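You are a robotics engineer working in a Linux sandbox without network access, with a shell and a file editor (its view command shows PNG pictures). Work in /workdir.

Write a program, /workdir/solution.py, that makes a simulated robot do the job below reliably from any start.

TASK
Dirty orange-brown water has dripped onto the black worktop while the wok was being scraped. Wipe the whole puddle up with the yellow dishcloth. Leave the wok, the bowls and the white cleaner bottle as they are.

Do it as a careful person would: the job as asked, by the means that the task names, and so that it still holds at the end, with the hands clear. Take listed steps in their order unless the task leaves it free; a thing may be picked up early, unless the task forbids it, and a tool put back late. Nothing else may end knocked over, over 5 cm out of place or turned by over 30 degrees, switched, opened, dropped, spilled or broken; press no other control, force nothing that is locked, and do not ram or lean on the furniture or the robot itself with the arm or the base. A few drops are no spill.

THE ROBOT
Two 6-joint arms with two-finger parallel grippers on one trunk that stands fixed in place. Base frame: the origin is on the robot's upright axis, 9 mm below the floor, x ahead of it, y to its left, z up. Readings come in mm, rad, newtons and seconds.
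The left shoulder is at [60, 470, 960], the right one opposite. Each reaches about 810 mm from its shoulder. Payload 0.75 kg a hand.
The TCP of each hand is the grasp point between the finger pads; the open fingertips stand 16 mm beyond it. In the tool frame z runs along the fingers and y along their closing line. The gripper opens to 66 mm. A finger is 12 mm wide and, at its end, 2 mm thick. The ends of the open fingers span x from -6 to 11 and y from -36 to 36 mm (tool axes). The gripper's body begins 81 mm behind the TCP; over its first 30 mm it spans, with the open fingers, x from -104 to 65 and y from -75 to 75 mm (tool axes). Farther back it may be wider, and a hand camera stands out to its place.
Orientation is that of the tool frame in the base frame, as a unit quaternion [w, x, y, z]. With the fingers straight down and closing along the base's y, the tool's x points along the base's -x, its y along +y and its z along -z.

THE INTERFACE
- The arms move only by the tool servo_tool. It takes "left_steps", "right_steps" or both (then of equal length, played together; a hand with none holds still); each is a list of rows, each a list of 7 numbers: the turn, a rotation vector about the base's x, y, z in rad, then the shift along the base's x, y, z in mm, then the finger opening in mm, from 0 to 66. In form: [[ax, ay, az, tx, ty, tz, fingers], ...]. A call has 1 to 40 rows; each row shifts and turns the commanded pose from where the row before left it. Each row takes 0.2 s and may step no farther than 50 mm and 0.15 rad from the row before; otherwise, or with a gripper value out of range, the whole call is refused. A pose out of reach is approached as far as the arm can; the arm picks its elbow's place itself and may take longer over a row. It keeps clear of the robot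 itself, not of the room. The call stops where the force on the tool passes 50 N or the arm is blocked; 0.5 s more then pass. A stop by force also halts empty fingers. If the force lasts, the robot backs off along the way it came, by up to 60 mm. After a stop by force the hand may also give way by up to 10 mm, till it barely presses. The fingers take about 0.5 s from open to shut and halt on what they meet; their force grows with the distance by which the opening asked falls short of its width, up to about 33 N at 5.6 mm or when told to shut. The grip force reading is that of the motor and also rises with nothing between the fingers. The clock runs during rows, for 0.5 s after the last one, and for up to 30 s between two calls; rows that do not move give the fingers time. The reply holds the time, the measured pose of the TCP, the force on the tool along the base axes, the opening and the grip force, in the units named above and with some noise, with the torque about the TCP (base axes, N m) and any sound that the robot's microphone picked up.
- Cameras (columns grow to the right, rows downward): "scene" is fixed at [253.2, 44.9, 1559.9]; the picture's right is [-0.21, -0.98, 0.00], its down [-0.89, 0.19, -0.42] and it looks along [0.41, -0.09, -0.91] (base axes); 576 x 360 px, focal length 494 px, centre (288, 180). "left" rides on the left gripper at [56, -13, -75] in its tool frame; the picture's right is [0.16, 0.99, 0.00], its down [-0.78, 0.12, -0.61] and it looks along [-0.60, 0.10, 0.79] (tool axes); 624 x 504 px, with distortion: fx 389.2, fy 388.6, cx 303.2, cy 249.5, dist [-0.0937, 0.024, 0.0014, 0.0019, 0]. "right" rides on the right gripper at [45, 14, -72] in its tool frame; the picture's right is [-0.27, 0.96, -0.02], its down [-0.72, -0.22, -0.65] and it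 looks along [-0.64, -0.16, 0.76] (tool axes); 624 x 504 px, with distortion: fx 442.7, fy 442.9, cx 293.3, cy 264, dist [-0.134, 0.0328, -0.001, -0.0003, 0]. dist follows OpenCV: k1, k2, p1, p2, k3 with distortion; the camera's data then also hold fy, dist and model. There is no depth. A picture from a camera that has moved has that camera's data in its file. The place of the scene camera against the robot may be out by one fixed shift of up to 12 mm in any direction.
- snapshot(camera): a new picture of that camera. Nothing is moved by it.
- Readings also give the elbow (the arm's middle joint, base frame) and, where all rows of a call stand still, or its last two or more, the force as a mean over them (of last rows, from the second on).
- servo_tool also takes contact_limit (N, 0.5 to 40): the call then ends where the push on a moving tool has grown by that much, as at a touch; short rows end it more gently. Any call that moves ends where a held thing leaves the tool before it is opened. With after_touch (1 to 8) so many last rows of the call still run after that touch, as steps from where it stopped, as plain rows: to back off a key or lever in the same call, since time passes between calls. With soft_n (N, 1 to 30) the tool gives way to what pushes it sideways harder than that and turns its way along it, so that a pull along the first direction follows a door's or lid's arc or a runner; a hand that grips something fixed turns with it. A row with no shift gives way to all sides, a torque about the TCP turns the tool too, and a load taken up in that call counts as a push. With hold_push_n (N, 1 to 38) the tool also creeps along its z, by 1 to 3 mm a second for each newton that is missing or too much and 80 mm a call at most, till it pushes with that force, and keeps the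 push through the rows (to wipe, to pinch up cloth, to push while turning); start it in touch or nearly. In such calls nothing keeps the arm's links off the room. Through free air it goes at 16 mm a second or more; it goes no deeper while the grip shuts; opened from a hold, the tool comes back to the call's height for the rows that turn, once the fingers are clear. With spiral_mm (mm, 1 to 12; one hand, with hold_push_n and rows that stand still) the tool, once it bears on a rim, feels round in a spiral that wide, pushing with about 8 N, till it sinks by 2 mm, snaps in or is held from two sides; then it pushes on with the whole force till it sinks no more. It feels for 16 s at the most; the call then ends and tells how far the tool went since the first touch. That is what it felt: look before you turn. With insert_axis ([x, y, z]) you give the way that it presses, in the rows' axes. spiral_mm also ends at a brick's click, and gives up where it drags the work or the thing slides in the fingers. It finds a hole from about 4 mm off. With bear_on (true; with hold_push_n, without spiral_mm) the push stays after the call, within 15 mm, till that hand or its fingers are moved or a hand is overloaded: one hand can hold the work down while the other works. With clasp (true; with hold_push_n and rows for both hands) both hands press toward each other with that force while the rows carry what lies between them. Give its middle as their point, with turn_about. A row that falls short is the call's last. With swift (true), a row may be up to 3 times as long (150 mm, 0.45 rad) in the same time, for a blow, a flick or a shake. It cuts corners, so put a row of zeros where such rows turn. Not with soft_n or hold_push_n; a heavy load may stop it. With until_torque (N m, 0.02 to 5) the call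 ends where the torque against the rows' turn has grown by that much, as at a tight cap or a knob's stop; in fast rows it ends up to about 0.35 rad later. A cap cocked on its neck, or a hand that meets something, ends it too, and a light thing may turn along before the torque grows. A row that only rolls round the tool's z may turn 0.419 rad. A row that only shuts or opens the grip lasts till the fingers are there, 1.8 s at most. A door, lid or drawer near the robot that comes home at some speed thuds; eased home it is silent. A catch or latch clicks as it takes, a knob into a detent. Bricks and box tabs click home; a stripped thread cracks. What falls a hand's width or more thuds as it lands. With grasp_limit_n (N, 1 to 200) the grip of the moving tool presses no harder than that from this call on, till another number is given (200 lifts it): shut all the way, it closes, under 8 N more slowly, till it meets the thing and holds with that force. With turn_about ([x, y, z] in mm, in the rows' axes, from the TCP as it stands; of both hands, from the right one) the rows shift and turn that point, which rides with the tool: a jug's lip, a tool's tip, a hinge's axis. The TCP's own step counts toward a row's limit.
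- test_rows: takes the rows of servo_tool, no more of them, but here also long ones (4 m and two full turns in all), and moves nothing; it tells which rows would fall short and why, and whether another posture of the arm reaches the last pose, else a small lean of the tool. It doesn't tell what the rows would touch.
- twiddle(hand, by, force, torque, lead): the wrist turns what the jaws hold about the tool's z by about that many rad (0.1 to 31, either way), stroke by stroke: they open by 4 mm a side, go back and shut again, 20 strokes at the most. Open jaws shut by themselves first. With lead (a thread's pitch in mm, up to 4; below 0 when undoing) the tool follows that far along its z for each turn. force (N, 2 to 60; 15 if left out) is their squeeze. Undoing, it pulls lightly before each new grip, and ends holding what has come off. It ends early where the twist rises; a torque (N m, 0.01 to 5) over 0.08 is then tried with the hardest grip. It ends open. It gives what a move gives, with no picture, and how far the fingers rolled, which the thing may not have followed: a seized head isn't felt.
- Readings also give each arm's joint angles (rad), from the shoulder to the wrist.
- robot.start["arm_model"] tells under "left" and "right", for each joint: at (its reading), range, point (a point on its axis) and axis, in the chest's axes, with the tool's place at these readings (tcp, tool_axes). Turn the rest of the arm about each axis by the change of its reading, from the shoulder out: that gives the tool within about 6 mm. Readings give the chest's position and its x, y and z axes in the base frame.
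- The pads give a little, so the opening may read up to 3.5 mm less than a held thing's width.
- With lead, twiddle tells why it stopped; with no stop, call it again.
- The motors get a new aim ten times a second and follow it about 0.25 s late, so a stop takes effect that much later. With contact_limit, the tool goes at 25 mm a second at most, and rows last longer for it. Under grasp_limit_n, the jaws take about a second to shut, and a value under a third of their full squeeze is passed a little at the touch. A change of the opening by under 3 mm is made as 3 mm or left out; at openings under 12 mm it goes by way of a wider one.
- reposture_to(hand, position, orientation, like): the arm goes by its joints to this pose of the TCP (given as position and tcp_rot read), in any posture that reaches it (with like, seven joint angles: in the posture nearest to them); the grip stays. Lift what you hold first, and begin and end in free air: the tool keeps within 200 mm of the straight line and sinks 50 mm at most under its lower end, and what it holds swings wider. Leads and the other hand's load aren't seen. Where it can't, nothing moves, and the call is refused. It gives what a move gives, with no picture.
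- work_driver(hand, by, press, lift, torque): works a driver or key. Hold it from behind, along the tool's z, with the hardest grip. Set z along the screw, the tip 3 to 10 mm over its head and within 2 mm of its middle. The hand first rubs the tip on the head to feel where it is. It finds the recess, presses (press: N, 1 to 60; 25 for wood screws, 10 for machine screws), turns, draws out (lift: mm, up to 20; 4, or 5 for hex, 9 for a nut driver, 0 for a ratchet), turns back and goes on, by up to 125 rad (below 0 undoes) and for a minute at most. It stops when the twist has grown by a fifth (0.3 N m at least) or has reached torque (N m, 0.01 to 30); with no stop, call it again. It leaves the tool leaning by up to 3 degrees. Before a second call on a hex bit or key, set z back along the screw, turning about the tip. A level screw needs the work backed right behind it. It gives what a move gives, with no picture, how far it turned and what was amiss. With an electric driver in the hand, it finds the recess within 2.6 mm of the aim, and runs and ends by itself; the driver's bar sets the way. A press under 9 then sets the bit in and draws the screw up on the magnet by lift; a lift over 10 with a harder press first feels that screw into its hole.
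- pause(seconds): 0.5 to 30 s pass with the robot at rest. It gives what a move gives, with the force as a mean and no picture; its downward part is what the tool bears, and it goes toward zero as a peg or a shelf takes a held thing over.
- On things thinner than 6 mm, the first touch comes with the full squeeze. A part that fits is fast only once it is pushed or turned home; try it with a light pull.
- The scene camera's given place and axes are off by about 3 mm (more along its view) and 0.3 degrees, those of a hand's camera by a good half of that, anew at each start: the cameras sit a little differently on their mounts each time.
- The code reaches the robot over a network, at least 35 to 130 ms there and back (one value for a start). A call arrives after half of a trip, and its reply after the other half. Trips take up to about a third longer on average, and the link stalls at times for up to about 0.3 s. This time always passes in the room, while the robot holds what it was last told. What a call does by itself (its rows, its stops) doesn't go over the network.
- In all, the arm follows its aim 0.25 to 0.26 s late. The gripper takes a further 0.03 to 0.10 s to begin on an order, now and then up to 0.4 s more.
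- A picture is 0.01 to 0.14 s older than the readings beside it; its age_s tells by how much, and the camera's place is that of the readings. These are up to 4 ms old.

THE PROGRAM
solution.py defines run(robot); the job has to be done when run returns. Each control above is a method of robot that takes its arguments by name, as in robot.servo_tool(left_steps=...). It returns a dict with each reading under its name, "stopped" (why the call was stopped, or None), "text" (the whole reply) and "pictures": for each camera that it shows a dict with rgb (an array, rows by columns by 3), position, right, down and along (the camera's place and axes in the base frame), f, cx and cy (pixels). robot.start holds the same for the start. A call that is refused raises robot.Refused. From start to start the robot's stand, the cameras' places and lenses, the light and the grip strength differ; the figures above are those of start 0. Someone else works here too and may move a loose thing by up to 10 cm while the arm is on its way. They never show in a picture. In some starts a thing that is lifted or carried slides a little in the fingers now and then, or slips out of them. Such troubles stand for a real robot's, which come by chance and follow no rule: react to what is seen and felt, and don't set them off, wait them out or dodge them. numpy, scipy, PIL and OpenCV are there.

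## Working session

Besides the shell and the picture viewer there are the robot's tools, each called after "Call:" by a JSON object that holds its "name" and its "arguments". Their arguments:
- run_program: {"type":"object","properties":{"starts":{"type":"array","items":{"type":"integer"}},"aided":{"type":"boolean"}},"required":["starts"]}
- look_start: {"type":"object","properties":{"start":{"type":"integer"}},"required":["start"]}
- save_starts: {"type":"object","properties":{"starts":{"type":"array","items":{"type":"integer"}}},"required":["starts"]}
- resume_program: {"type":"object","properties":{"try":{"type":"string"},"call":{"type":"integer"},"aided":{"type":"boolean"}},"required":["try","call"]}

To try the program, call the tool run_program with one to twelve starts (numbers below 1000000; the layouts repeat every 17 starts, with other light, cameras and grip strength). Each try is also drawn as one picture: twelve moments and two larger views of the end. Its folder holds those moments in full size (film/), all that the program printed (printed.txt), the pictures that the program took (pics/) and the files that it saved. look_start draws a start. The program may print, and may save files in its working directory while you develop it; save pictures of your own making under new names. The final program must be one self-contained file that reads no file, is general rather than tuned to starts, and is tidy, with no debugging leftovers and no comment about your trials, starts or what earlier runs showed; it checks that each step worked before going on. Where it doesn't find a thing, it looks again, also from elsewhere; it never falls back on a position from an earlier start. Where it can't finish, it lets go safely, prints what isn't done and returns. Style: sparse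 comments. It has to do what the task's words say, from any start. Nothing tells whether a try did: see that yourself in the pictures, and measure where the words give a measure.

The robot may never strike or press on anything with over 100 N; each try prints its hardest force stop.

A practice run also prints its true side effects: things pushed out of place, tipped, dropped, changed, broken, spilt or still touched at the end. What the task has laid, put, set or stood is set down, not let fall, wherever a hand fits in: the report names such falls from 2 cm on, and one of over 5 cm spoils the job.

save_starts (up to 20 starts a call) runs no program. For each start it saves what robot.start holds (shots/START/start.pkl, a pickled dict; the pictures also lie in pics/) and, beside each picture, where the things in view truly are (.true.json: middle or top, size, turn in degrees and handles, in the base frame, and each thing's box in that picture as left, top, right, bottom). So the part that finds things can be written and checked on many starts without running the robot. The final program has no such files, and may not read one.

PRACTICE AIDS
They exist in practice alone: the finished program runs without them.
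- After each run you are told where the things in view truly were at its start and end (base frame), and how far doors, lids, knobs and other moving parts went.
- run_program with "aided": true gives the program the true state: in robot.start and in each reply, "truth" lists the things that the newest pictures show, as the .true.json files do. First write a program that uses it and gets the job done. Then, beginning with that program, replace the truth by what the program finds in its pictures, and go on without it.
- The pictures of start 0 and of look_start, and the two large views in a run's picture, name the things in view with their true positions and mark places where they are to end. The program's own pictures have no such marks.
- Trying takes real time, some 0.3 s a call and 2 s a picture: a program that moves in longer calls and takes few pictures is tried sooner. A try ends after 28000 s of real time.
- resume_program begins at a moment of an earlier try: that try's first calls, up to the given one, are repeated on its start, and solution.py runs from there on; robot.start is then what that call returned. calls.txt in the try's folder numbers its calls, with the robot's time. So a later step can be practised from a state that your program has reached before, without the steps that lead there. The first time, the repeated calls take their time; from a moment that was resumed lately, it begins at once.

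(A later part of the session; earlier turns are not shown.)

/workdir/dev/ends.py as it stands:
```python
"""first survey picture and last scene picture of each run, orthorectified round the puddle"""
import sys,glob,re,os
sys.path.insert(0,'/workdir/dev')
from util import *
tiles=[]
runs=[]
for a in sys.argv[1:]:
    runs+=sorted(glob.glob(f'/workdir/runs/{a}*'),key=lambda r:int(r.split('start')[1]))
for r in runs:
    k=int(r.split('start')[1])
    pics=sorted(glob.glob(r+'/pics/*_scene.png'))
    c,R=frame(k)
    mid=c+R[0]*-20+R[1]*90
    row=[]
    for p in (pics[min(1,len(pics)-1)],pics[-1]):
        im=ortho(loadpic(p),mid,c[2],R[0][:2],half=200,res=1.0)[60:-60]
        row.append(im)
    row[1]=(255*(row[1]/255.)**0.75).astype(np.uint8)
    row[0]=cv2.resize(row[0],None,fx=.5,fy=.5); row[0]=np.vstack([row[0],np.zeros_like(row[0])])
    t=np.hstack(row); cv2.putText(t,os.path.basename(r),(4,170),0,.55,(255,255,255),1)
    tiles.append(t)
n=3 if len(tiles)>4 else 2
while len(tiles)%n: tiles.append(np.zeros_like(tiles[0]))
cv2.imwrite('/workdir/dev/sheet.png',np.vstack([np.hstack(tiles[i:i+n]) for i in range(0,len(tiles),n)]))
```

```bash
cd /workdir; python3 dev/ends.py 012; cat runs/012_start7/log.txt; ls runs/012_start7
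```

```text
discover True cloth 22560.0 puddle 5992.0
   3.0 travel/look/survey                 l n=11 tip [ 300.  469. 1060.] err [ 0. -1.  4.] rot [-0. -0.  0.] F [12. -0.  4.] w 65.9 
   3.0 travel/look/survey                 r n=11 tip [ 270. -346. 1058.] err [2. 4. 3.] rot [0. 0. 0.] F [9. 5. 6.] w 65.9 
discover True cloth 22720.0 puddle 5988.0
stance left [ 0.68 -0.   -0.73] grasp [414. -38.] short 20 cost -17
   8.3 take_cloth/use_cloth/work          l n=21 tip [358. -35. 829.] err [-2.  3.  6.] rot [ 0. -0.  0.] F [ 0. -4.  5.] w 59.9 
   9.7 move/take_cloth/use_cloth          l n= 3 tip [380. -32. 799.] err [-4.  6.  1.] rot [ 1. -0. -0.] F [-7. 16.  4.] w 59.9 
  13.1 move/take_cloth/use_cloth          l n=14 tip [429. -36. 755.] err [-2.  1.  8.] rot [ 0. -1. -0.] F [-10.  17.  12.] w 59.9 
  14.5 press/bear_down/take_cloth         l n= 4 tip [429. -36. 755.] err [-2.  1.  8.] rot [ 0. -1. -1.] F [-10.  16.  11.] w 59.9 
  16.9 press/take_cloth/use_cloth         l n= 3 tip [431. -32. 755.] err [-1.  6. 19.] rot [ 1. -1.  0.] F [-5.  2. 10.] w 8.4 
  19.9 move/slide/wipe                    l n=11 tip [413.  48. 768.] err [-1.  5. 11.] rot [ 1. -0. -0.] F [ 3. -9. -2.] w 7.8 
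  21.3 press/bear_down/wipe               l n= 4 tip [414.  45. 767.] err [-0.  3. 10.] rot [ 0. -1. -0.] F [-1. -1.  6.] w 7.8 
  26.7 press/wipe/use_cloth               l n=24 tip [372. 158. 760.] err [  5. -12.  11.] rot [-1. -3. -1.] F [  4. -14.  10.] w 7.8 
  31.1 press/wipe/use_cloth               l n=19 tip [425.  56. 757.] err [3. 6. 8.] rot [-0. -1.  0.] F [-5. 14. 10.] w 7.8 
  36.3 press/wipe/use_cloth               l n=23 tip [364. 165. 761.] err [  5. -13.  11.] rot [-1. -3. -1.] F [  5. -14.   9.] w 7.8 
  40.9 press/wipe/use_cloth               l n=20 tip [416.  47. 757.] err [1. 5. 8.] rot [-0. -1. -0.] F [-6. 14. 11.] w 7.8 
  43.7 move/slide/use_cloth               l n=11 tip [420. -48. 778.] err [-2.  6.  9.] rot [ 1. -0. -0.] F [-8. 20.  5.] w 7.8 
water 260.0 cloth 22720.0 [463. -27.] home [463. -27.]
  48.1 move/slide/wipe                    l n=17 tip [398. 130. 783.] err [-0. -0. 14.] rot [ 0. -1. -0.] F [ 1. -3.  3.] w 7.8 
  49.5 press/bear_down/wipe               l n= 4 tip [399. 131. 775.] err [0. 0. 6.] rot [-0. -1. -0.] F [-1. -1.  5.] w 7.8 
  50.9 press/bear_down/wipe               l n= 4 tip [398. 132. 763.] err [-1.  2.  6.] rot [ 0. -1. -0.] F [-5.  5.  7.] w 7.8 
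  52.3 press/bear_down/wipe               l n= 4 tip [399. 132. 759.] err [ 0.  1. 14.] rot [-0. -1. -0.] F [-7. 10. 13.] w 7.8 
  53.7 press/bear_down/wipe               l n= 4 tip [399. 132. 759.] err [ 0.  2. 18.] rot [ 0. -1. -0.] F [-5.  8.  9.] w 7.8 
  56.3 press/wipe/use_cloth               l n=10 tip [376. 160. 760.] err [  9. -10.  19.] rot [-2. -3. -1.] F [ 10. -12.  12.] w 7.8 
  58.7 press/wipe/use_cloth               l n= 9 tip [414. 132. 759.] err [-1.  2. 18.] rot [-0. -1. -0.] F [-6. 10. 10.] w 7.8 
  61.9 press/wipe/use_cloth               l n=13 tip [365. 165. 760.] err [  6. -13.  19.] rot [-2. -3. -1.] F [  4. -14.  11.] w 7.8 
  64.4 press/wipe/use_cloth               l n= 9 tip [398. 133. 759.] err [-1.  2. 18.] rot [-0. -1. -0.] F [-7. 11. 10.] w 7.8 
  68.6 move/slide/use_cloth               l n=18 tip [422. -49. 773.] err [-1.  4. 12.] rot [ 1. -0. -0.] F [-8. 20.  6.] w 7.8 
water 76.0 cloth 22720.0 [463. -27.] home [463. -27.]
  72.9 move/slide/wipe                    l n=17 tip [390. 131. 774.] err [-1.  0. 13.] rot [ 0. -1. -0.] F [ 1. -6.  2.] w 7.8 
  74.3 press/bear_down/wipe               l n= 4 tip [390. 131. 767.] err [-0.  0.  6.] rot [-0. -1. -0.] F [-1. -1.  5.] w 7.8 
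  75.7 press/bear_down/wipe               l n= 4 tip [391. 132. 759.] err [ 0.  1. 10.] rot [-0. -1. -0.] F [-4.  6. 10.] w 7.8 
  77.1 press/bear_down/wipe               l n= 4 tip [391. 132. 759.] err [ 0.  1. 18.] rot [-0. -1. -0.] F [-5.  7. 11.] w 7.8 
  79.6 press/wipe/use_cloth               l n= 9 tip [375. 159. 760.] err [  8. -11.  18.] rot [-2. -3. -1.] F [  8. -12.  10.] w 7.8 
  81.8 press/wipe/use_cloth               l n= 8 tip [405. 141. 759.] err [-2.  2. 18.] rot [-0. -1. -0.] F [-8. 10. 10.] w 7.8 
  85.0 press/wipe/use_cloth               l n=13 tip [364. 164. 760.] err [  5. -14.  18.] rot [-2. -3. -1.] F [  4. -14.  11.] w 7.8 
  87.2 press/wipe/use_cloth               l n= 8 tip [390. 133. 759.] err [-1.  3. 18.] rot [-0. -1. -0.] F [-6. 11. 10.] w 7.8 
  91.4 move/slide/use_cloth               l n=18 tip [421. -49. 771.] err [-2.  5. 10.] rot [ 1. -0. -0.] F [-8. 20.  6.] w 7.8 
water 76.0 cloth 22720.0 [463. -27.] home [463. -27.]
  95.0 let_go/work/run                    l n=13 tip [ 339.  -50. 1022.] err [  1.  -2. -13.] rot [ 3. -0. -0.] F [ 1.  2. -8.] w 44.8 
  98.2 travel/look/survey                 l n=13 tip [ 303.  470. 1067.] err [ 2.  0. 12.] rot [-0. -0. -0.] F [-4. -0. -8.] w 65.6 
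water 56.0 cloth 16704.0 [430. -17.] home [463. -27.]
stance left [ 0.68 -0.   -0.73] grasp [406. -46.] short 8 cost -15
 103.5 take_cloth/use_cloth/work          l n=21 tip [350. -43. 834.] err [-2.  3. 16.] rot [ 0. -1. -0.] F [ 1. -3.  6.] w 59.7 
 104.3 move/take_cloth/use_cloth          l n= 1 tip [350. -42. 819.] err [-2.  3.  1.] rot [ 1. -1. -0.] F [-5. 13.  4.] w 59.7 
 105.7 move/take_cloth/use_cloth          l n= 3 tip [374. -42. 791.] err [-2.  3. -1.] rot [ 1. -0.  0.] F [-7. 17.  6.] w 59.7 
 109.3 move/take_cloth/use_cloth          l n=14 tip [419. -47. 755.] err [-5. -2. 13.] rot [ 1. -2. -1.] F [  9. -19.  -3.] w 59.4 stopped in row 14 (left hand): the force on the tool changed by as much as was asked; the commanded pose now lies on the row's line, as far along as the tool got
 110.7 press/bear_down/take_cloth         l n= 4 tip [419. -47. 755.] err [ 0. -0.  0.] rot [ 0. -2. -1.] F [-2.  6.  6.] w 59.7 
 113.1 press/take_cloth/use_cloth         l n= 3 tip [420. -49. 755.] err [ 1. -2. 18.] rot [-0. -2. -0.] F [-9. 22. 12.] w 8.4 
 117.5 move/slide/wipe                    l n=18 tip [389. 127. 769.] err [-1. -3. 12.] rot [-0. -1. -1.] F [ 2. -6.  2.] w 8.1 
 118.9 press/bear_down/wipe               l n= 4 tip [390. 127. 764.] err [-1. -3.  7.] rot [-1. -2. -1.] F [-2. -2.  6.] w 8.1 
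 120.3 press/bear_down/wipe               l n= 4 tip [391. 127. 758.] err [-0. -4. 12.] rot [-1. -2. -1.] F [-7.  9. 15.] w 8.1 
 121.7 press/bear_down/wipe               l n= 4 tip [390. 127. 758.] err [-0. -3. 18.] rot [-1. -2. -1.] F [-4.  6.  9.] w 8.1 
 124.5 press/wipe/use_cloth               l n=11 tip [370. 162. 759.] err [ 11. -15.  19.] rot [-2. -4. -1.] F [ 13. -14.  11.] w 7.8 
 126.7 press/wipe/use_cloth               l n= 8 tip [396. 137. 758.] err [-3. -2. 18.] rot [-1. -2. -1.] F [-7.  8.  8.] w 7.8 
 129.6 press/wipe/use_cloth               l n=11 tip [365. 159. 759.] err [  6. -19.  19.] rot [-3. -4. -2.] F [  9. -17.   8.] w 7.8 
 131.2 press/wipe/use_cloth               l n= 9 tip [367. 154. 758.] err [-24.  24.  18.] rot [-2. -3. -1.] F [ 3. -8. -1.] w 7.8 stopped in row 6 (left hand): the force on the tool passed its limit at 50 N (the readings are from after the stop); the commanded pose is now the measured one
 134.8 let_go/work/run                    l n=14 tip [ 285.  155. 1026.] err [ 1. -0. -9.] rot [1. 0. 0.] F [ 3. -2. -8.] w 44.8 
 137.0 travel/look/survey                 l n= 8 tip [ 297.  467. 1059.] err [-3. -3.  4.] rot [-0. -0.  0.] F [-8.  0. -9.] w 65.9 
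water 56.0 cloth 16692.0 [384. 111.] home [463. -27.]
stance left [ 0.67  0.14 -0.73] grasp [350. 114.] short 6 cost -19
 141.8 take_cloth/use_cloth/work          l n=18 tip [295. 104. 823.] err [-2.  0.  6.] rot [-0. -0.  0.] F [ 0. -2.  5.] w 59.9 
 143.2 move/take_cloth/use_cloth          l n= 3 tip [318. 110. 796.] err [-2.  2.  5.] rot [ 0. -0.  0.] F [-2.  4.  6.] w 59.9 
 146.6 move/take_cloth/use_cloth          l n=15 tip [355. 117. 758.] err [-13.  -1.  18.] rot [ 1. -1. -0.] F [ 3. -3. -1.] w 59.7 stopped in row 14 (left hand): the force on the tool changed by as much as was asked; the commanded pose now lies on the row's line, as far along as the tool got
 148.0 press/bear_down/take_cloth         l n= 4 tip [355. 116. 759.] err [ 0. -1.  0.] rot [ 0. -1. -0.] F [-3.  7. 11.] w 60.2 
 150.4 press/take_cloth/use_cloth         l n= 3 tip [356. 115. 758.] err [ 1. -2. 18.] rot [-0. -1.  0.] F [-2.  5. 12.] w 7.6 
 152.5 move/slide/wipe                    l n= 7 tip [387. 130. 772.] err [-3. -0. 12.] rot [-0. -0.  0.] F [-4.  6.  6.] w 7.6 
 154.0 press/bear_down/wipe               l n= 4 tip [388. 131. 763.] err [-3.  0.  2.] rot [ 0. -1. -0.] F [-6.  9.  8.] w 7.6 
 155.4 press/bear_down/wipe               l n= 4 tip [389. 129. 758.] err [-2. -1. 14.] rot [-0. -1. -0.] F [-6. 10. 11.] w 7.6 
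 156.8 press/bear_down/wipe               l n= 4 tip [389. 129. 758.] err [-2. -1. 18.] rot [-0. -1. -0.] F [-4.  4.  9.] w 7.6 
 159.6 press/wipe/use_cloth               l n=11 tip [377. 174. 759.] err [  3. -12.  19.] rot [-1. -2. -1.] F [  3. -14.  12.] w 7.3 
 161.8 press/wipe/use_cloth               l n= 8 tip [398. 140. 758.] err [-1.  1. 18.] rot [-0. -1.  0.] F [-4. 12. 10.] w 7.6 
 164.6 press/wipe/use_cloth               l n=11 tip [362. 166. 759.] err [  3. -12.  19.] rot [-1. -2. -1.] F [  5. -12.  12.] w 7.3 
 167.4 press/wipe/use_cloth               l n=11 tip [390. 132. 758.] err [-1.  2. 18.] rot [-0. -1.  0.] F [-4. 12. 10.] w 7.6 
 171.4 move/slide/use_cloth               l n=17 tip [419. -33. 770.] err [-3.  5. 10.] rot [ 1. -0.  0.] F [-10.  23.   6.] w 7.6 
water 0.0 cloth 16692.0 [384. 111.] home [463. -27.]
 175.1 let_go/work/run                    l n=13 tip [ 341.  -50. 1018.] err [  2.  -0. -17.] rot [ 0. -1. -0.] F [-3. 12. -1.] w 45.6 
 178.7 travel/look/survey                 l n=14 tip [ 301.  470. 1045.] err [  1.  -0. -10.] rot [-0. -0.  0.] F [-6.  0. -8.] w 65.9 
water 0.0 cloth 20064.0 [431.   1.] home [463. -27.]
stance right [ 0.38  0.14 -0.91] grasp [398. -22.] short 0 cost -35
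 183.3 take_cloth/use_cloth/work          r n=17 tip [367. -33. 834.] err [-1.  0.  3.] rot [-0. -0.  0.] F [1. 4. 5.] w 59.9 
 184.7 move/take_cloth/use_cloth          r n= 3 tip [378. -32. 797.] err [-3. -4. -2.] rot [-1.  0.  0.] F [ -7. -12.   4.] w 59.9 
 187.8 move/take_cloth/use_cloth          r n=14 tip [402. -17. 758.] err [-6.  1. 23.] rot [ 0. -1.  1.] F [ 8. 12.  1.] w 59.9 stopped in row 13 (right hand): the force on the tool changed by as much as was asked; the commanded pose now lies on the row's line, as far along as the tool got
 189.2 press/bear_down/take_cloth         r n= 4 tip [402. -16. 759.] err [1. 1. 0.] rot [ 1. -1.  1.] F [3. 7. 8.] w 60.2 
 191.6 press/take_cloth/use_cloth         r n= 3 tip [404. -15. 758.] err [ 2.  2. 18.] rot [ 1. -1.  1.] F [-4. -4.  8.] w 11.1 
 194.0 move/slide/use_cloth               r n= 9 tip [419. -69. 768.] err [-4.  0.  7.] rot [ 0. -0.  1.] F [4. 8. 0.] w 11.1 
 197.8 let_go/work/run                    r n=13 tip [ 372.  -82. 1028.] err [-0.  4. -7.] rot [-1.  1.  0.] F [-0.  1. -8.] w 45.1 
 200.1 travel/look/survey                 r n= 8 tip [ 273. -344. 1066.] err [ 4.  6. 11.] rot [ 0. -1.  0.] F [9. 6. 4.] w 65.9 
water 0.0 cloth 15288.0 [435. -28.] home [463. -27.]
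calls.txt
film
film.png
log.txt
pics
printed.txt
solution.py
top_01_discover.png
top_02_discover.png
top_03_water.png
top_04_water.png
top_05_water.png
top_06_water.png
top_07_water.png
top_08_water.png
top_09_water.png
top_10_water.png
```

View /workdir/dev/sheet.png

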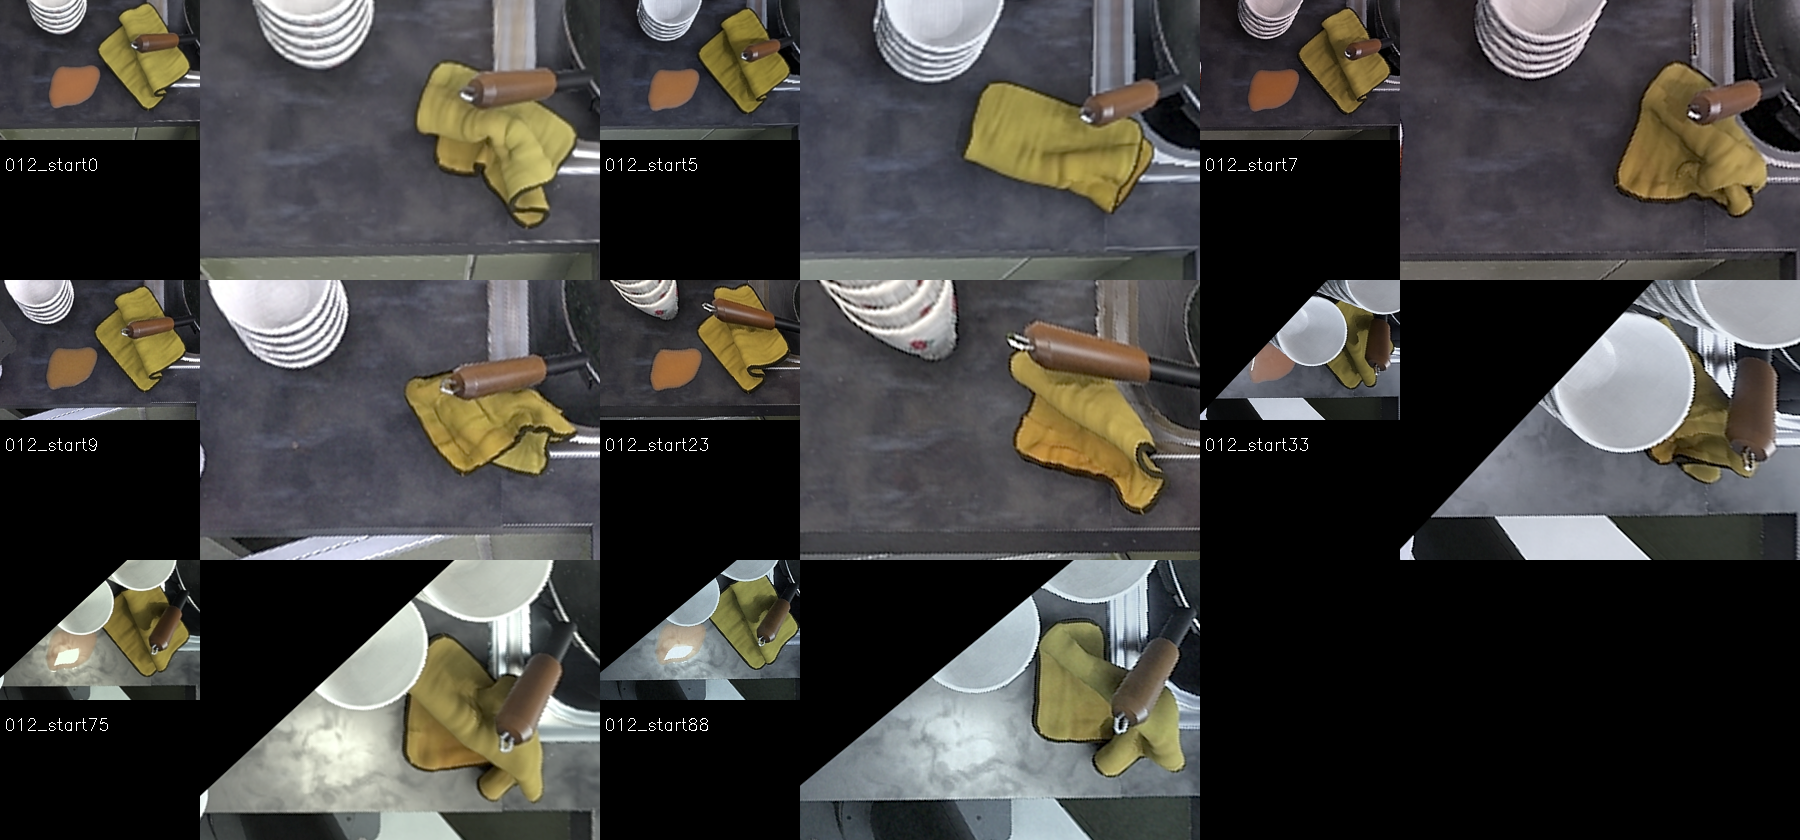

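```bash
cd /workdir && cat > dev/tops.py <<'EOF'
import sys,glob,cv2,numpy as np,os
fs=[]
for a in sys.argv[1:]: fs+=sorted(glob.glob(f'/workdir/runs/{a}/top_*.png'))
t=[]
for f in fs:
    im=cv2.imread(f)[60:-60,60:-60].copy(); cv2.putText(im,f.split('runs/')[1][:-4],(4,14),0,.45,(255,255,255),1); t.append(im)
n=min(len(t),4 if len(t)<13 else 5)
while len(t)%n: t.append(np.zeros_like(t[0]))
cv2.imwrite('/workdir/dev/sheet.png',np.vstack([np.hstack(t[i:i+n]) for i in range(0,len(t),n)]))
EOF
python3 dev/tops.py 012_start7
```

```text
(no output)
```

View /workdir/dev/sheet.png

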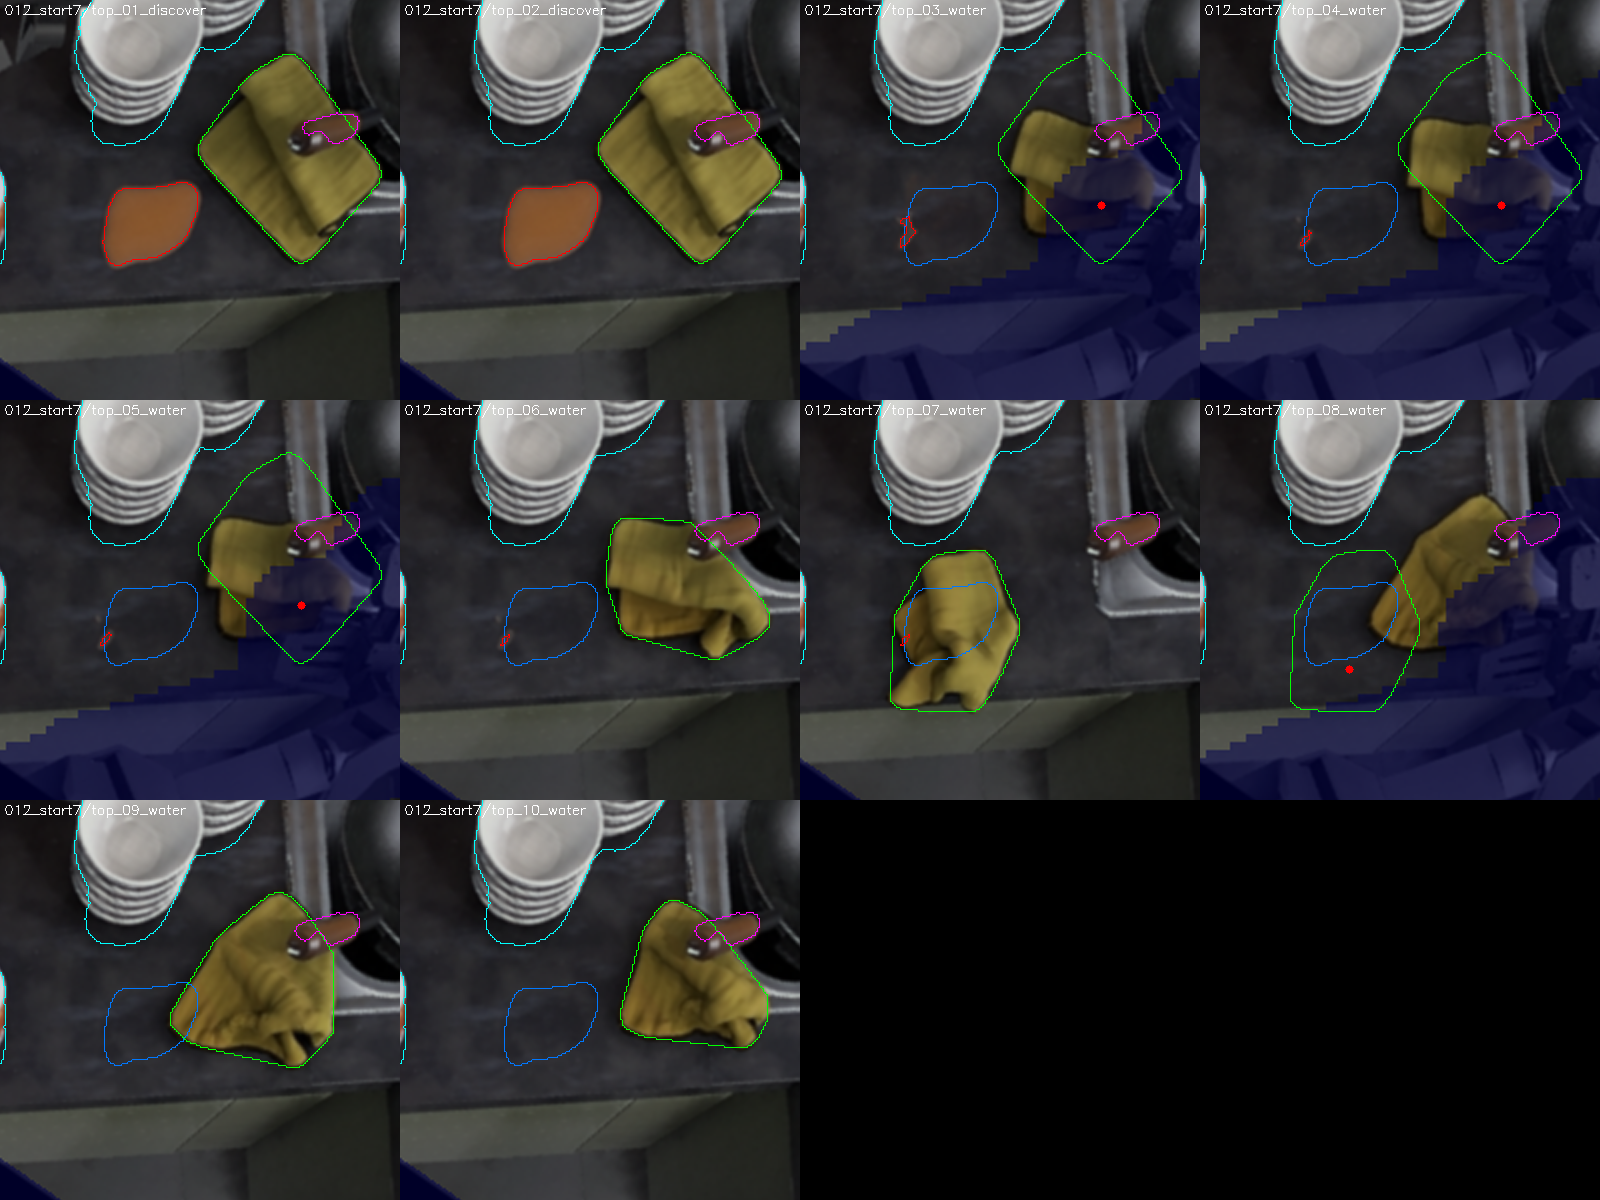

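View /workdir/runs/012_start7/film.png

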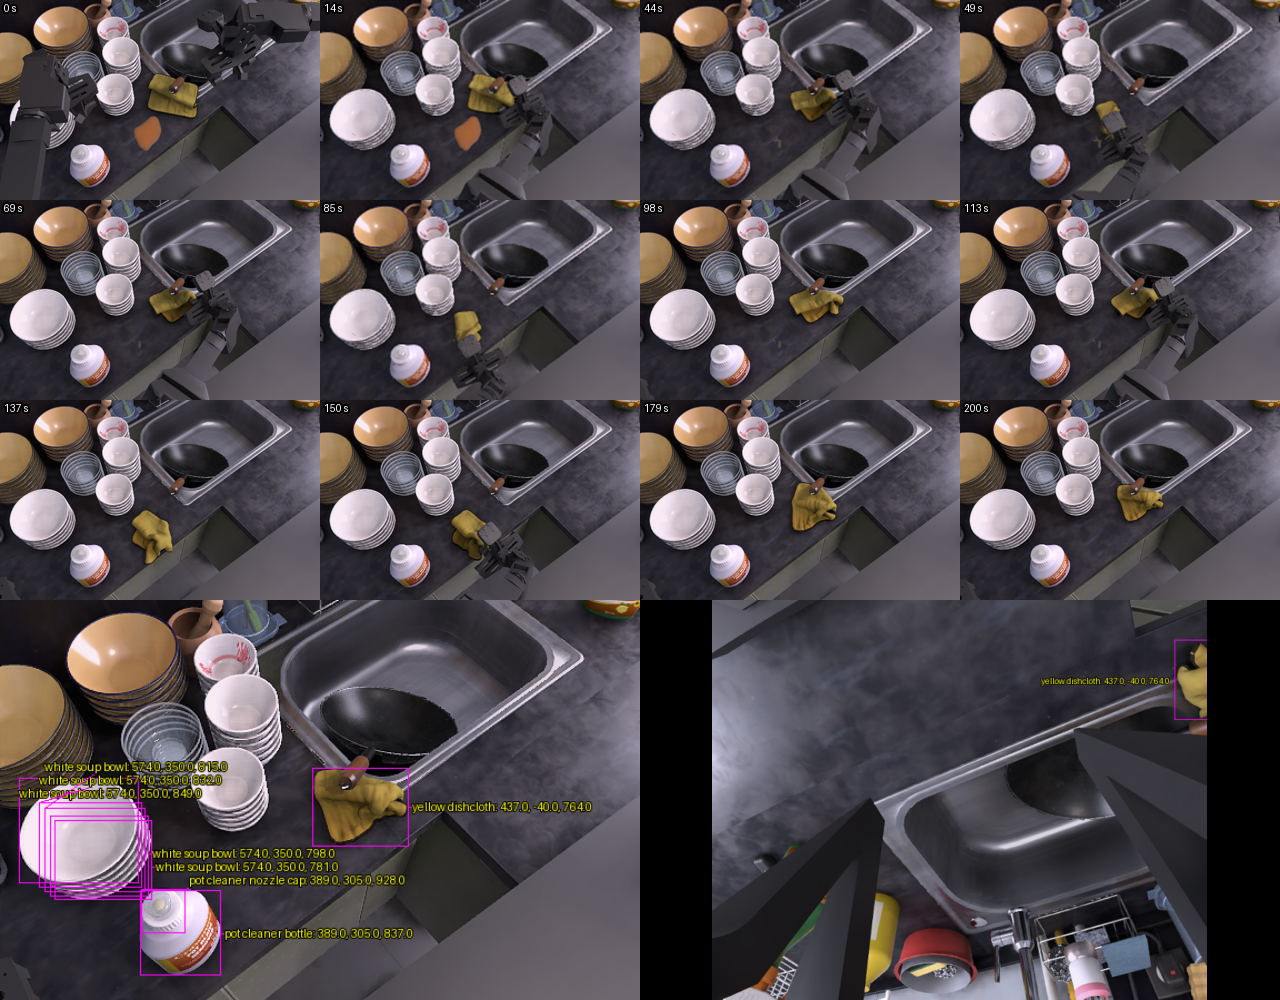

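```bash
cd /workdir && cut -c1-190 runs/012_start9/log.txt; head -20 runs/012_start5/log.txt | cut -c1-190; python3 dev/tops.py 012_start9
```

```text
discover True cloth 23988.0 puddle 5944.0
   1.0 travel/look/survey                 l n=12 tip [312. 518. 998.] err [ 132. -160.  -57.] rot [ 0.  1. -0.] F [12.  2.  2.] w 66.0 
   1.0 travel/look/survey                 r n=12 tip [288.  32. 991.] err [108. 294. -64.] rot [-0.  0. -0.] F [-5. -9. -1.] w 66.0 
discover True cloth 23932.0 puddle 5976.0
stance left [ 0.44  0.52 -0.73] grasp [488. 393.] short 23 cost -14
   2.2 travel/take_cloth/use_cloth        r n= 1 tip [288.  32. 992.] err [108. 294. -64.] rot [-0.  0. -0.] F [-4. -6. -0.] w 66.0 
   6.7 take_cloth/use_cloth/work          l n=19 tip [575. 196. 768.] err [ 123. -156.  -55.] rot [1. 1. 0.] F [-9.  8.  6.] w 60.0 
   9.3 move/take_cloth/use_cloth          l n=10 tip [490. 307. 792.] err [ 38. -45. -31.] rot [2. 2. 0.] F [ 12. -11.  -9.] w 60.0 
  12.0 let_go/work/run                    l n=11 tip [489. 210. 973.] err [ 53. -37. -62.] rot [6. 3. 2.] F [  4.   8. -20.] w 60.0 
  12.9 travel/look/survey                 l n=13 tip [491. 206. 984.] err [305. -66. -75.] rot [ 24. -40.  46.] F [  9. -10.   4.] w 66.0 stopped in row 2 (left hand): the arm was blocked; t
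  12.9 travel/look/survey                 r n=13 tip [ 294.   28. 1020.] err [114. 289. -35.] rot [ 2. -2. -1.] F [ 0. -1. -1.] w 66.0 stopped in row 2 (left hand): the arm was blocked; the 
  16.8 travel/look/survey                 l n=14 tip [ 181.  261. 1063.] err [ 2. -1.  8.] rot [-0.  1.  2.] F [  6. -10.   4.] w 66.0 
  16.8 travel/look/survey                 r n=14 tip [ 180. -256. 1064.] err [0. 6. 8.] rot [ 1. -0.  0.] F [4. 8. 3.] w 66.0 
discover True cloth 23888.0 puddle 5896.0
stance left [ 0.44  0.52 -0.73] grasp [488. 393.] short 23 cost -14
  21.4 take_cloth/use_cloth/work          l n=18 tip [451. 350. 836.] err [-1. -1. 13.] rot [-1. -1.  0.] F [ 1. -3.  6.] w 60.0 
  22.6 move/take_cloth/use_cloth          l n= 3 tip [467. 370. 810.] err [-1.  0. 12.] rot [-1. -1.  0.] F [ 2. -3.  5.] w 60.0 
  24.4 move/take_cloth/use_cloth          l n=15 tip [471. 379. 793.] err [-28. -27.  47.] rot [-1. -0.  0.] F [ 2.  0. -3.] w 60.0 stopped in row 6 (left hand): the force on the tool change
  25.8 press/bear_down/take_cloth         l n= 4 tip [471. 379. 790.] err [-0. -1. -3.] rot [-1. -1.  0.] F [-4.  3.  6.] w 60.0 
  27.1 press/bear_down/take_cloth         l n= 4 tip [471. 379. 782.] err [-0. -1. 10.] rot [-1. -1.  0.] F [-3.  2.  6.] w 60.0 
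  28.5 press/bear_down/take_cloth         l n= 4 tip [470. 379. 774.] err [-1. -0.  9.] rot [-1. -1.  0.] F [-5.  4.  6.] w 60.0 
  29.9 press/bear_down/take_cloth         l n= 4 tip [471. 379. 767.] err [-0. -0. 11.] rot [-0. -1.  0.] F [-9.  5. 10.] w 60.0 
  31.2 press/bear_down/take_cloth         l n= 4 tip [471. 379. 767.] err [ 0. -0. 18.] rot [-0. -1. -0.] F [-10.   5.  12.] w 60.3 
  33.6 press/take_cloth/use_cloth         l n= 3 tip [473. 378. 767.] err [ 2. -1. 18.] rot [-1. -1. -0.] F [-4.  2. 11.] w 6.7 
  36.3 move/slide/wipe                    l n=10 tip [442. 445. 785.] err [ 2. -4. 16.] rot [-1. -1.  0.] F [ 2. -3.  6.] w 6.7 
  37.7 press/bear_down/wipe               l n= 4 tip [441. 446. 777.] err [ 1. -4.  9.] rot [-1. -1.  0.] F [-0. -2.  6.] w 6.7 
  39.0 press/bear_down/wipe               l n= 4 tip [441. 446. 771.] err [ 1. -3. 12.] rot [-1. -1. -0.] F [-5.  1.  9.] w 6.4 
  40.4 press/bear_down/wipe               l n= 4 tip [441. 446. 770.] err [ 1. -3. 17.] rot [-1. -1. -0.] F [-6.  1. 11.] w 6.4 
  45.8 press/wipe/use_cloth               l n=24 tip [347. 508. 772.] err [ 18. -13.  20.] rot [-1. -4. -2.] F [ 12. -11.  14.] w 6.4 
  49.5 press/wipe/use_cloth               l n=16 tip [432. 472. 770.] err [-0. -1. 18.] rot [-1. -1.  0.] F [-10.   6.  11.] w 6.7 
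  54.7 press/wipe/use_cloth               l n=23 tip [345. 507. 772.] err [ 25. -14.  20.] rot [-1. -3. -2.] F [14. -8. 13.] w 6.4 
  59.1 press/wipe/use_cloth               l n=19 tip [447. 447. 768.] err [ 7. -2. 16.] rot [-1. -1.  0.] F [-10.   6.  12.] w 6.7 
  61.8 move/slide/use_cloth               l n=11 tip [508. 384. 787.] err [ 4. -1. 15.] rot [-1. -0.  0.] F [-10.   6.   7.] w 6.4 
water 236.0 cloth 23888.0 [518. 435.] home [518. 435.]
  65.3 move/slide/wipe                    l n=13 tip [432. 476. 791.] err [ 8. -5. 19.] rot [-1. -1.  0.] F [ 1. -2.  5.] w 6.4 
  66.6 press/bear_down/wipe               l n= 4 tip [431. 477. 783.] err [ 8. -4. 11.] rot [-1. -1.  0.] F [ 1. -2.  6.] w 6.4 
  68.0 press/bear_down/wipe               l n= 4 tip [430. 477. 775.] err [ 6. -4. 10.] rot [-1. -1.  0.] F [-3.  1.  7.] w 6.4 
  69.3 press/bear_down/wipe               l n= 4 tip [430. 477. 770.] err [ 7. -4. 13.] rot [-1. -1. -0.] F [-7.  2. 10.] w 6.4 
  70.7 press/bear_down/wipe               l n= 4 tip [431. 478. 770.] err [ 7. -4. 18.] rot [-1. -1. -0.] F [-5.  1. 12.] w 6.4 
  73.7 press/wipe/use_cloth               l n=12 tip [407. 517. 771.] err [ 22. -12.  18.] rot [-1. -4. -2.] F [12. -9. 14.] w 6.4 
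  76.3 press/wipe/use_cloth               l n=10 tip [428. 480. 770.] err [ 5. -1. 18.] rot [-1. -1.  0.] F [-9.  6. 10.] w 6.7 
  78.8 press/wipe/use_cloth               l n=10 tip [398. 501. 771.] err [ 22. -12.  18.] rot [-1. -3. -2.] F [12. -9. 13.] w 6.4 
  81.6 press/wipe/use_cloth               l n=11 tip [429. 480. 769.] err [ 5. -1. 17.] rot [-1. -1.  0.] F [-10.   6.  13.] w 6.7 
  85.0 move/slide/use_cloth               l n=14 tip [508. 383. 786.] err [ 4. -3. 14.] rot [-1. -0.  0.] F [-11.   6.   6.] w 6.4 
water 340.0 cloth 23888.0 [518. 435.] home [518. 435.]
  88.6 move/slide/wipe                    l n=14 tip [422. 501. 790.] err [ 6. -4. 18.] rot [-1. -1.  0.] F [ 3. -3.  5.] w 6.4 
  90.0 press/bear_down/wipe               l n= 4 tip [421. 501. 783.] err [ 5. -4. 11.] rot [-1. -1. -0.] F [ 1. -1.  6.] w 6.4 
  91.3 press/bear_down/wipe               l n= 4 tip [420. 502. 775.] err [ 4. -3. 10.] rot [-1. -1. -0.] F [-4. -0.  6.] w 6.4 
  92.7 press/bear_down/wipe               l n= 4 tip [420. 501. 770.] err [ 4. -4. 13.] rot [-1. -1. -0.] F [-5.  3. 11.] w 6.4 
  94.1 press/bear_down/wipe               l n= 4 tip [420. 501. 770.] err [ 5. -4. 18.] rot [-1. -1. -0.] F [-6.  3. 11.] w 6.4 
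  96.4 press/wipe/use_cloth               l n= 9 tip [396. 519. 771.] err [ 20. -10.  18.] rot [-1. -3. -2.] F [14. -7. 13.] w 6.4 
  98.4 press/wipe/use_cloth               l n= 7 tip [418. 505. 770.] err [ 2. -0. 18.] rot [-1. -1.  0.] F [-10.   4.  11.] w 6.7 
 101.2 press/wipe/use_cloth               l n=11 tip [372. 514. 772.] err [20. -8. 19.] rot [-1. -4. -1.] F [15. -4. 14.] w 6.4 
 103.8 press/wipe/use_cloth               l n=10 tip [418. 505. 770.] err [ 2.  0. 18.] rot [-1. -1.  0.] F [-9.  4. 12.] w 6.7 
 107.3 move/slide/use_cloth               l n=15 tip [505. 384. 787.] err [ 2. -1. 15.] rot [-1. -0.  0.] F [-10.   4.   6.] w 6.4 
water 796.0 cloth 23888.0 [518. 435.] home [518. 435.]
 110.8 let_go/work/run                    l n=13 tip [ 457.  319. 1034.] err [ 6. -4. -1.] rot [0. 1. 0.] F [ 2. -1. -8.] w 44.4 
 113.4 travel/look/survey                 l n=10 tip [ 189.  255. 1067.] err [10. -7. 12.] rot [0. 1. 2.] F [  7. -11.   4.] w 65.5 
water 2228.0 cloth 16568.0 [502. 426.] home [518. 435.]
stance left [ 0.33  0.6  -0.73] grasp [488. 393.] short 22 cost -12
 118.1 take_cloth/use_cloth/work          l n=19 tip [463. 343. 844.] err [ 2. -3. 15.] rot [-1. -1.  0.] F [ 1. -2.  6.] w 59.6 
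 118.9 move/take_cloth/use_cloth          l n= 1 tip [462. 344. 834.] err [ 1. -1.  5.] rot [-1. -1.  0.] F [ 2. -2.  5.] w 59.6 
 120.2 move/take_cloth/use_cloth          l n= 3 tip [475. 364. 808.] err [ 2. -2.  5.] rot [-1. -1.  0.] F [ 2. -2.  6.] w 59.6 
 123.5 move/take_cloth/use_cloth          l n=14 tip [496. 399. 767.] err [ 0. -9. 15.] rot [-1. -2.  0.] F [1. 1. 0.] w 59.8 stopped in row 14 (left hand): the force on the tool changed by 
 124.9 press/bear_down/take_cloth         l n= 4 tip [496. 399. 767.] err [ 0. -0.  0.] rot [-1. -2.  0.] F [-6.  3. 11.] w 59.6 
 127.3 press/take_cloth/use_cloth         l n= 3 tip [498. 398. 769.] err [ 1. -1. 19.] rot [-1. -2.  0.] F [-6.  2. 11.] w 6.9 
 131.0 move/slide/wipe                    l n=15 tip [402. 493. 787.] err [ 2. -5. 17.] rot [-1. -3.  0.] F [ 2. -2.  6.] w 6.9 
 132.4 press/bear_down/wipe               l n= 4 tip [402. 494. 780.] err [ 2. -4. 11.] rot [-1. -2.  0.] F [ 1. -1.  6.] w 6.9 
 133.7 press/bear_down/wipe               l n= 4 tip [402. 494. 774.] err [ 2. -3. 12.] rot [-1. -3.  0.] F [-3. -0. 10.] w 6.9 
 135.1 press/bear_down/wipe               l n= 4 tip [402. 494. 774.] err [ 2. -3. 18.] rot [-1. -3.  0.] F [-3.  1. 12.] w 6.9 
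 139.3 press/wipe/use_cloth               l n=18 tip [326. 538. 773.] err [14. -7. 18.] rot [-1. -5. -1.] F [12. -6. 13.] w 6.9 
 142.7 press/wipe/use_cloth               l n=14 tip [406. 527. 772.] err [-2. -2. 17.] rot [-1. -2.  0.] F [-9.  2. 11.] w 6.9 
 147.4 press/wipe/use_cloth               l n=21 tip [326. 531. 773.] err [14. -6. 18.] rot [-1. -4. -1.] F [ 9. -7. 12.] w 6.9 
 151.0 press/wipe/use_cloth               l n=15 tip [398. 497. 771.] err [-2. -1. 16.] rot [-1. -2.  0.] F [-9.  5. 11.] w 6.9 
 155.0 move/slide/use_cloth               l n=17 tip [518. 385. 789.] err [-2. -1. 14.] rot [-1. -1.  0.] F [-10.   5.   6.] w 6.9 
water 220.0 cloth 16568.0 [502. 426.] home [518. 435.]
 159.4 move/slide/wipe                    l n=18 tip [410. 527. 794.] err [ 2. -2. 19.] rot [-1. -2.  0.] F [ 0. -2.  5.] w 6.9 
 160.8 press/bear_down/wipe               l n= 4 tip [410. 527. 787.] err [ 2. -2. 11.] rot [-1. -2.  0.] F [ 1. -1.  6.] w 6.9 
 162.2 press/bear_down/wipe               l n= 4 tip [410. 528. 780.] err [ 2. -1. 11.] rot [-1. -2.  0.] F [-0. -2.  6.] w 6.9 
 163.5 press/bear_down/wipe               l n= 4 tip [409. 528. 775.] err [ 1. -1. 13.] rot [-1. -2.  0.] F [-4.  1.  9.] w 6.9 
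 164.9 press/bear_down/wipe               l n= 4 tip [410. 528. 774.] err [ 2. -1. 17.] rot [-1. -3.  0.] F [-7.  0. 13.] w 6.9 
 167.1 press/wipe/use_cloth               l n= 8 tip [392. 547. 773.] err [15. -7. 17.] rot [-1. -5. -1.] F [10. -9. 13.] w 6.9 
 169.1 press/wipe/use_cloth               l n= 7 tip [407. 531. 773.] err [-1.  2. 17.] rot [-1. -2.  1.] F [-11.   4.  12.] w 6.9 
 171.6 press/wipe/use_cloth               l n=10 tip [375. 539. 773.] err [15. -6. 17.] rot [-1. -5. -1.] F [11. -8. 13.] w 6.9 
 174.0 press/wipe/use_cloth               l n= 9 tip [406. 530. 774.] err [-2.  1. 18.] rot [-1. -2.  1.] F [-10.   5.  10.] w 6.9 
 178.4 move/slide/use_cloth               l n=19 tip [517. 383. 790.] err [-3. -2. 14.] rot [-1. -1.  0.] F [-12.   6.   6.] w 6.7 
water 0.0 cloth 16568.0 [502. 426.] home [518. 435.]
 181.9 let_go/work/run                    l n=13 tip [ 481.  306. 1028.] err [ 4. -6. -7.] rot [ 0. -0.  0.] F [ 2. -0. -7.] w 44.6 
 184.7 travel/look/survey                 l n=11 tip [ 185.  256. 1067.] err [ 5. -6. 12.] rot [-1.  0.  3.] F [  6. -11.   4.] w 65.8 
water 0.0 cloth 12844.0 [500. 409.] home [518. 435.]
discover True cloth 23228.0 puddle 5976.0
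   1.4 travel/look/survey                 l n=13 tip [ 288.  -28. 1004.] err [ 108. -290.  -51.] rot [-0.  0. -0.] F [-4.  8. -1.] w 65.9 
   1.4 travel/look/survey                 r n=13 tip [ 328. -454. 1046.] err [  61. -103.   -9.] rot [-0.  2. -0.] F [  2.  -2. -10.] w 65.9 
discover True cloth 23212.0 puddle 5976.0
stance right [ 0.34 -0.59 -0.73] grasp [ 500. -751.] short 20 cost -13
   2.7 travel/take_cloth/use_cloth        l n= 1 tip [ 288.  -28. 1004.] err [ 108. -290.  -51.] rot [ 0.  0. -0.] F [-3.  6. -1.] w 65.9 
   7.1 take_cloth/use_cloth/work          r n=19 tip [ 533. -805.  824.] err [  61. -102.    1.] rot [ 0.  0. -0.] F [2. 1. 6.] w 60.0 
   8.9 move/take_cloth/use_cloth          r n= 6 tip [ 487. -735.  807.] err [ 15. -32. -16.] rot [1. 2. 0.] F [14. -6. -9.] w 60.0 
  11.1 let_go/work/run                    r n= 8 tip [ 464. -698. 1016.] err [ 19. -33. -19.] rot [1. 2. 0.] F [-0. -0. -9.] w 60.0 
  13.9 travel/look/survey                 l n=11 tip [ 288.  -28. 1004.] err [ 108. -290.  -51.] rot [ 0.  0. -0.] F [-2.  6.  0.] w 65.9 
  13.9 travel/look/survey                 r n=11 tip [ 286. -386. 1049.] err [ 19. -36.  -6.] rot [-1.  1. -0.] F [ -1.  -1. -10.] w 65.9 
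discover True cloth 23248.0 puddle 5972.0
stance right [ 0.34 -0.59 -0.73] grasp [ 500. -751.] short 20 cost -13
  15.2 travel/take_cloth/use_cloth        l n= 1 tip [ 288.  -28. 1004.] err [ 108. -290.  -51.] rot [ 0.  0. -0.] F [-2.  7.  1.] w 65.9 
  19.6 take_cloth/use_cloth/work          r n=19 tip [ 493. -735.  828.] err [ 20. -32.   4.] rot [-0. -0. -0.] F [4. 1. 4.] w 60.0 
  20.6 move/take_cloth/use_cloth          r n= 2 tip [ 475. -713.  807.] err [  2. -10. -16.] rot [ 1.  2. -0.] F [14. -6. -8.] w 60.0 
  22.1 move/take_cloth/use_cloth          r n= 3 tip [ 485. -731.  793.] err [ 0. -7. -5.] rot [0. 1. 0.] F [-11.   6.   6.] w 60.0 
  24.7 move/take_cloth/use_cloth          r n=14 tip [ 505. -756.  770.] err [-4. 10. 24.] rot [-1.  0.  1.] F [11. -6. -4.] w 59.8 stopped in row 10 (right hand): the force on the tool chan
  26.1 press/bear_down/take_cloth         r n= 4 tip [ 507. -756.  771.] err [ 2. -0.  0.] rot [-1. -1.  1.] F [-2.  0. 10.] w 60.2 
  28.4 press/take_cloth/use_cloth         r n= 3 tip [ 506. -756.  768.] err [ 1. -0. 15.] rot [-1. -1.  0.] F [-7.  1. 11.] w 3.0 
```

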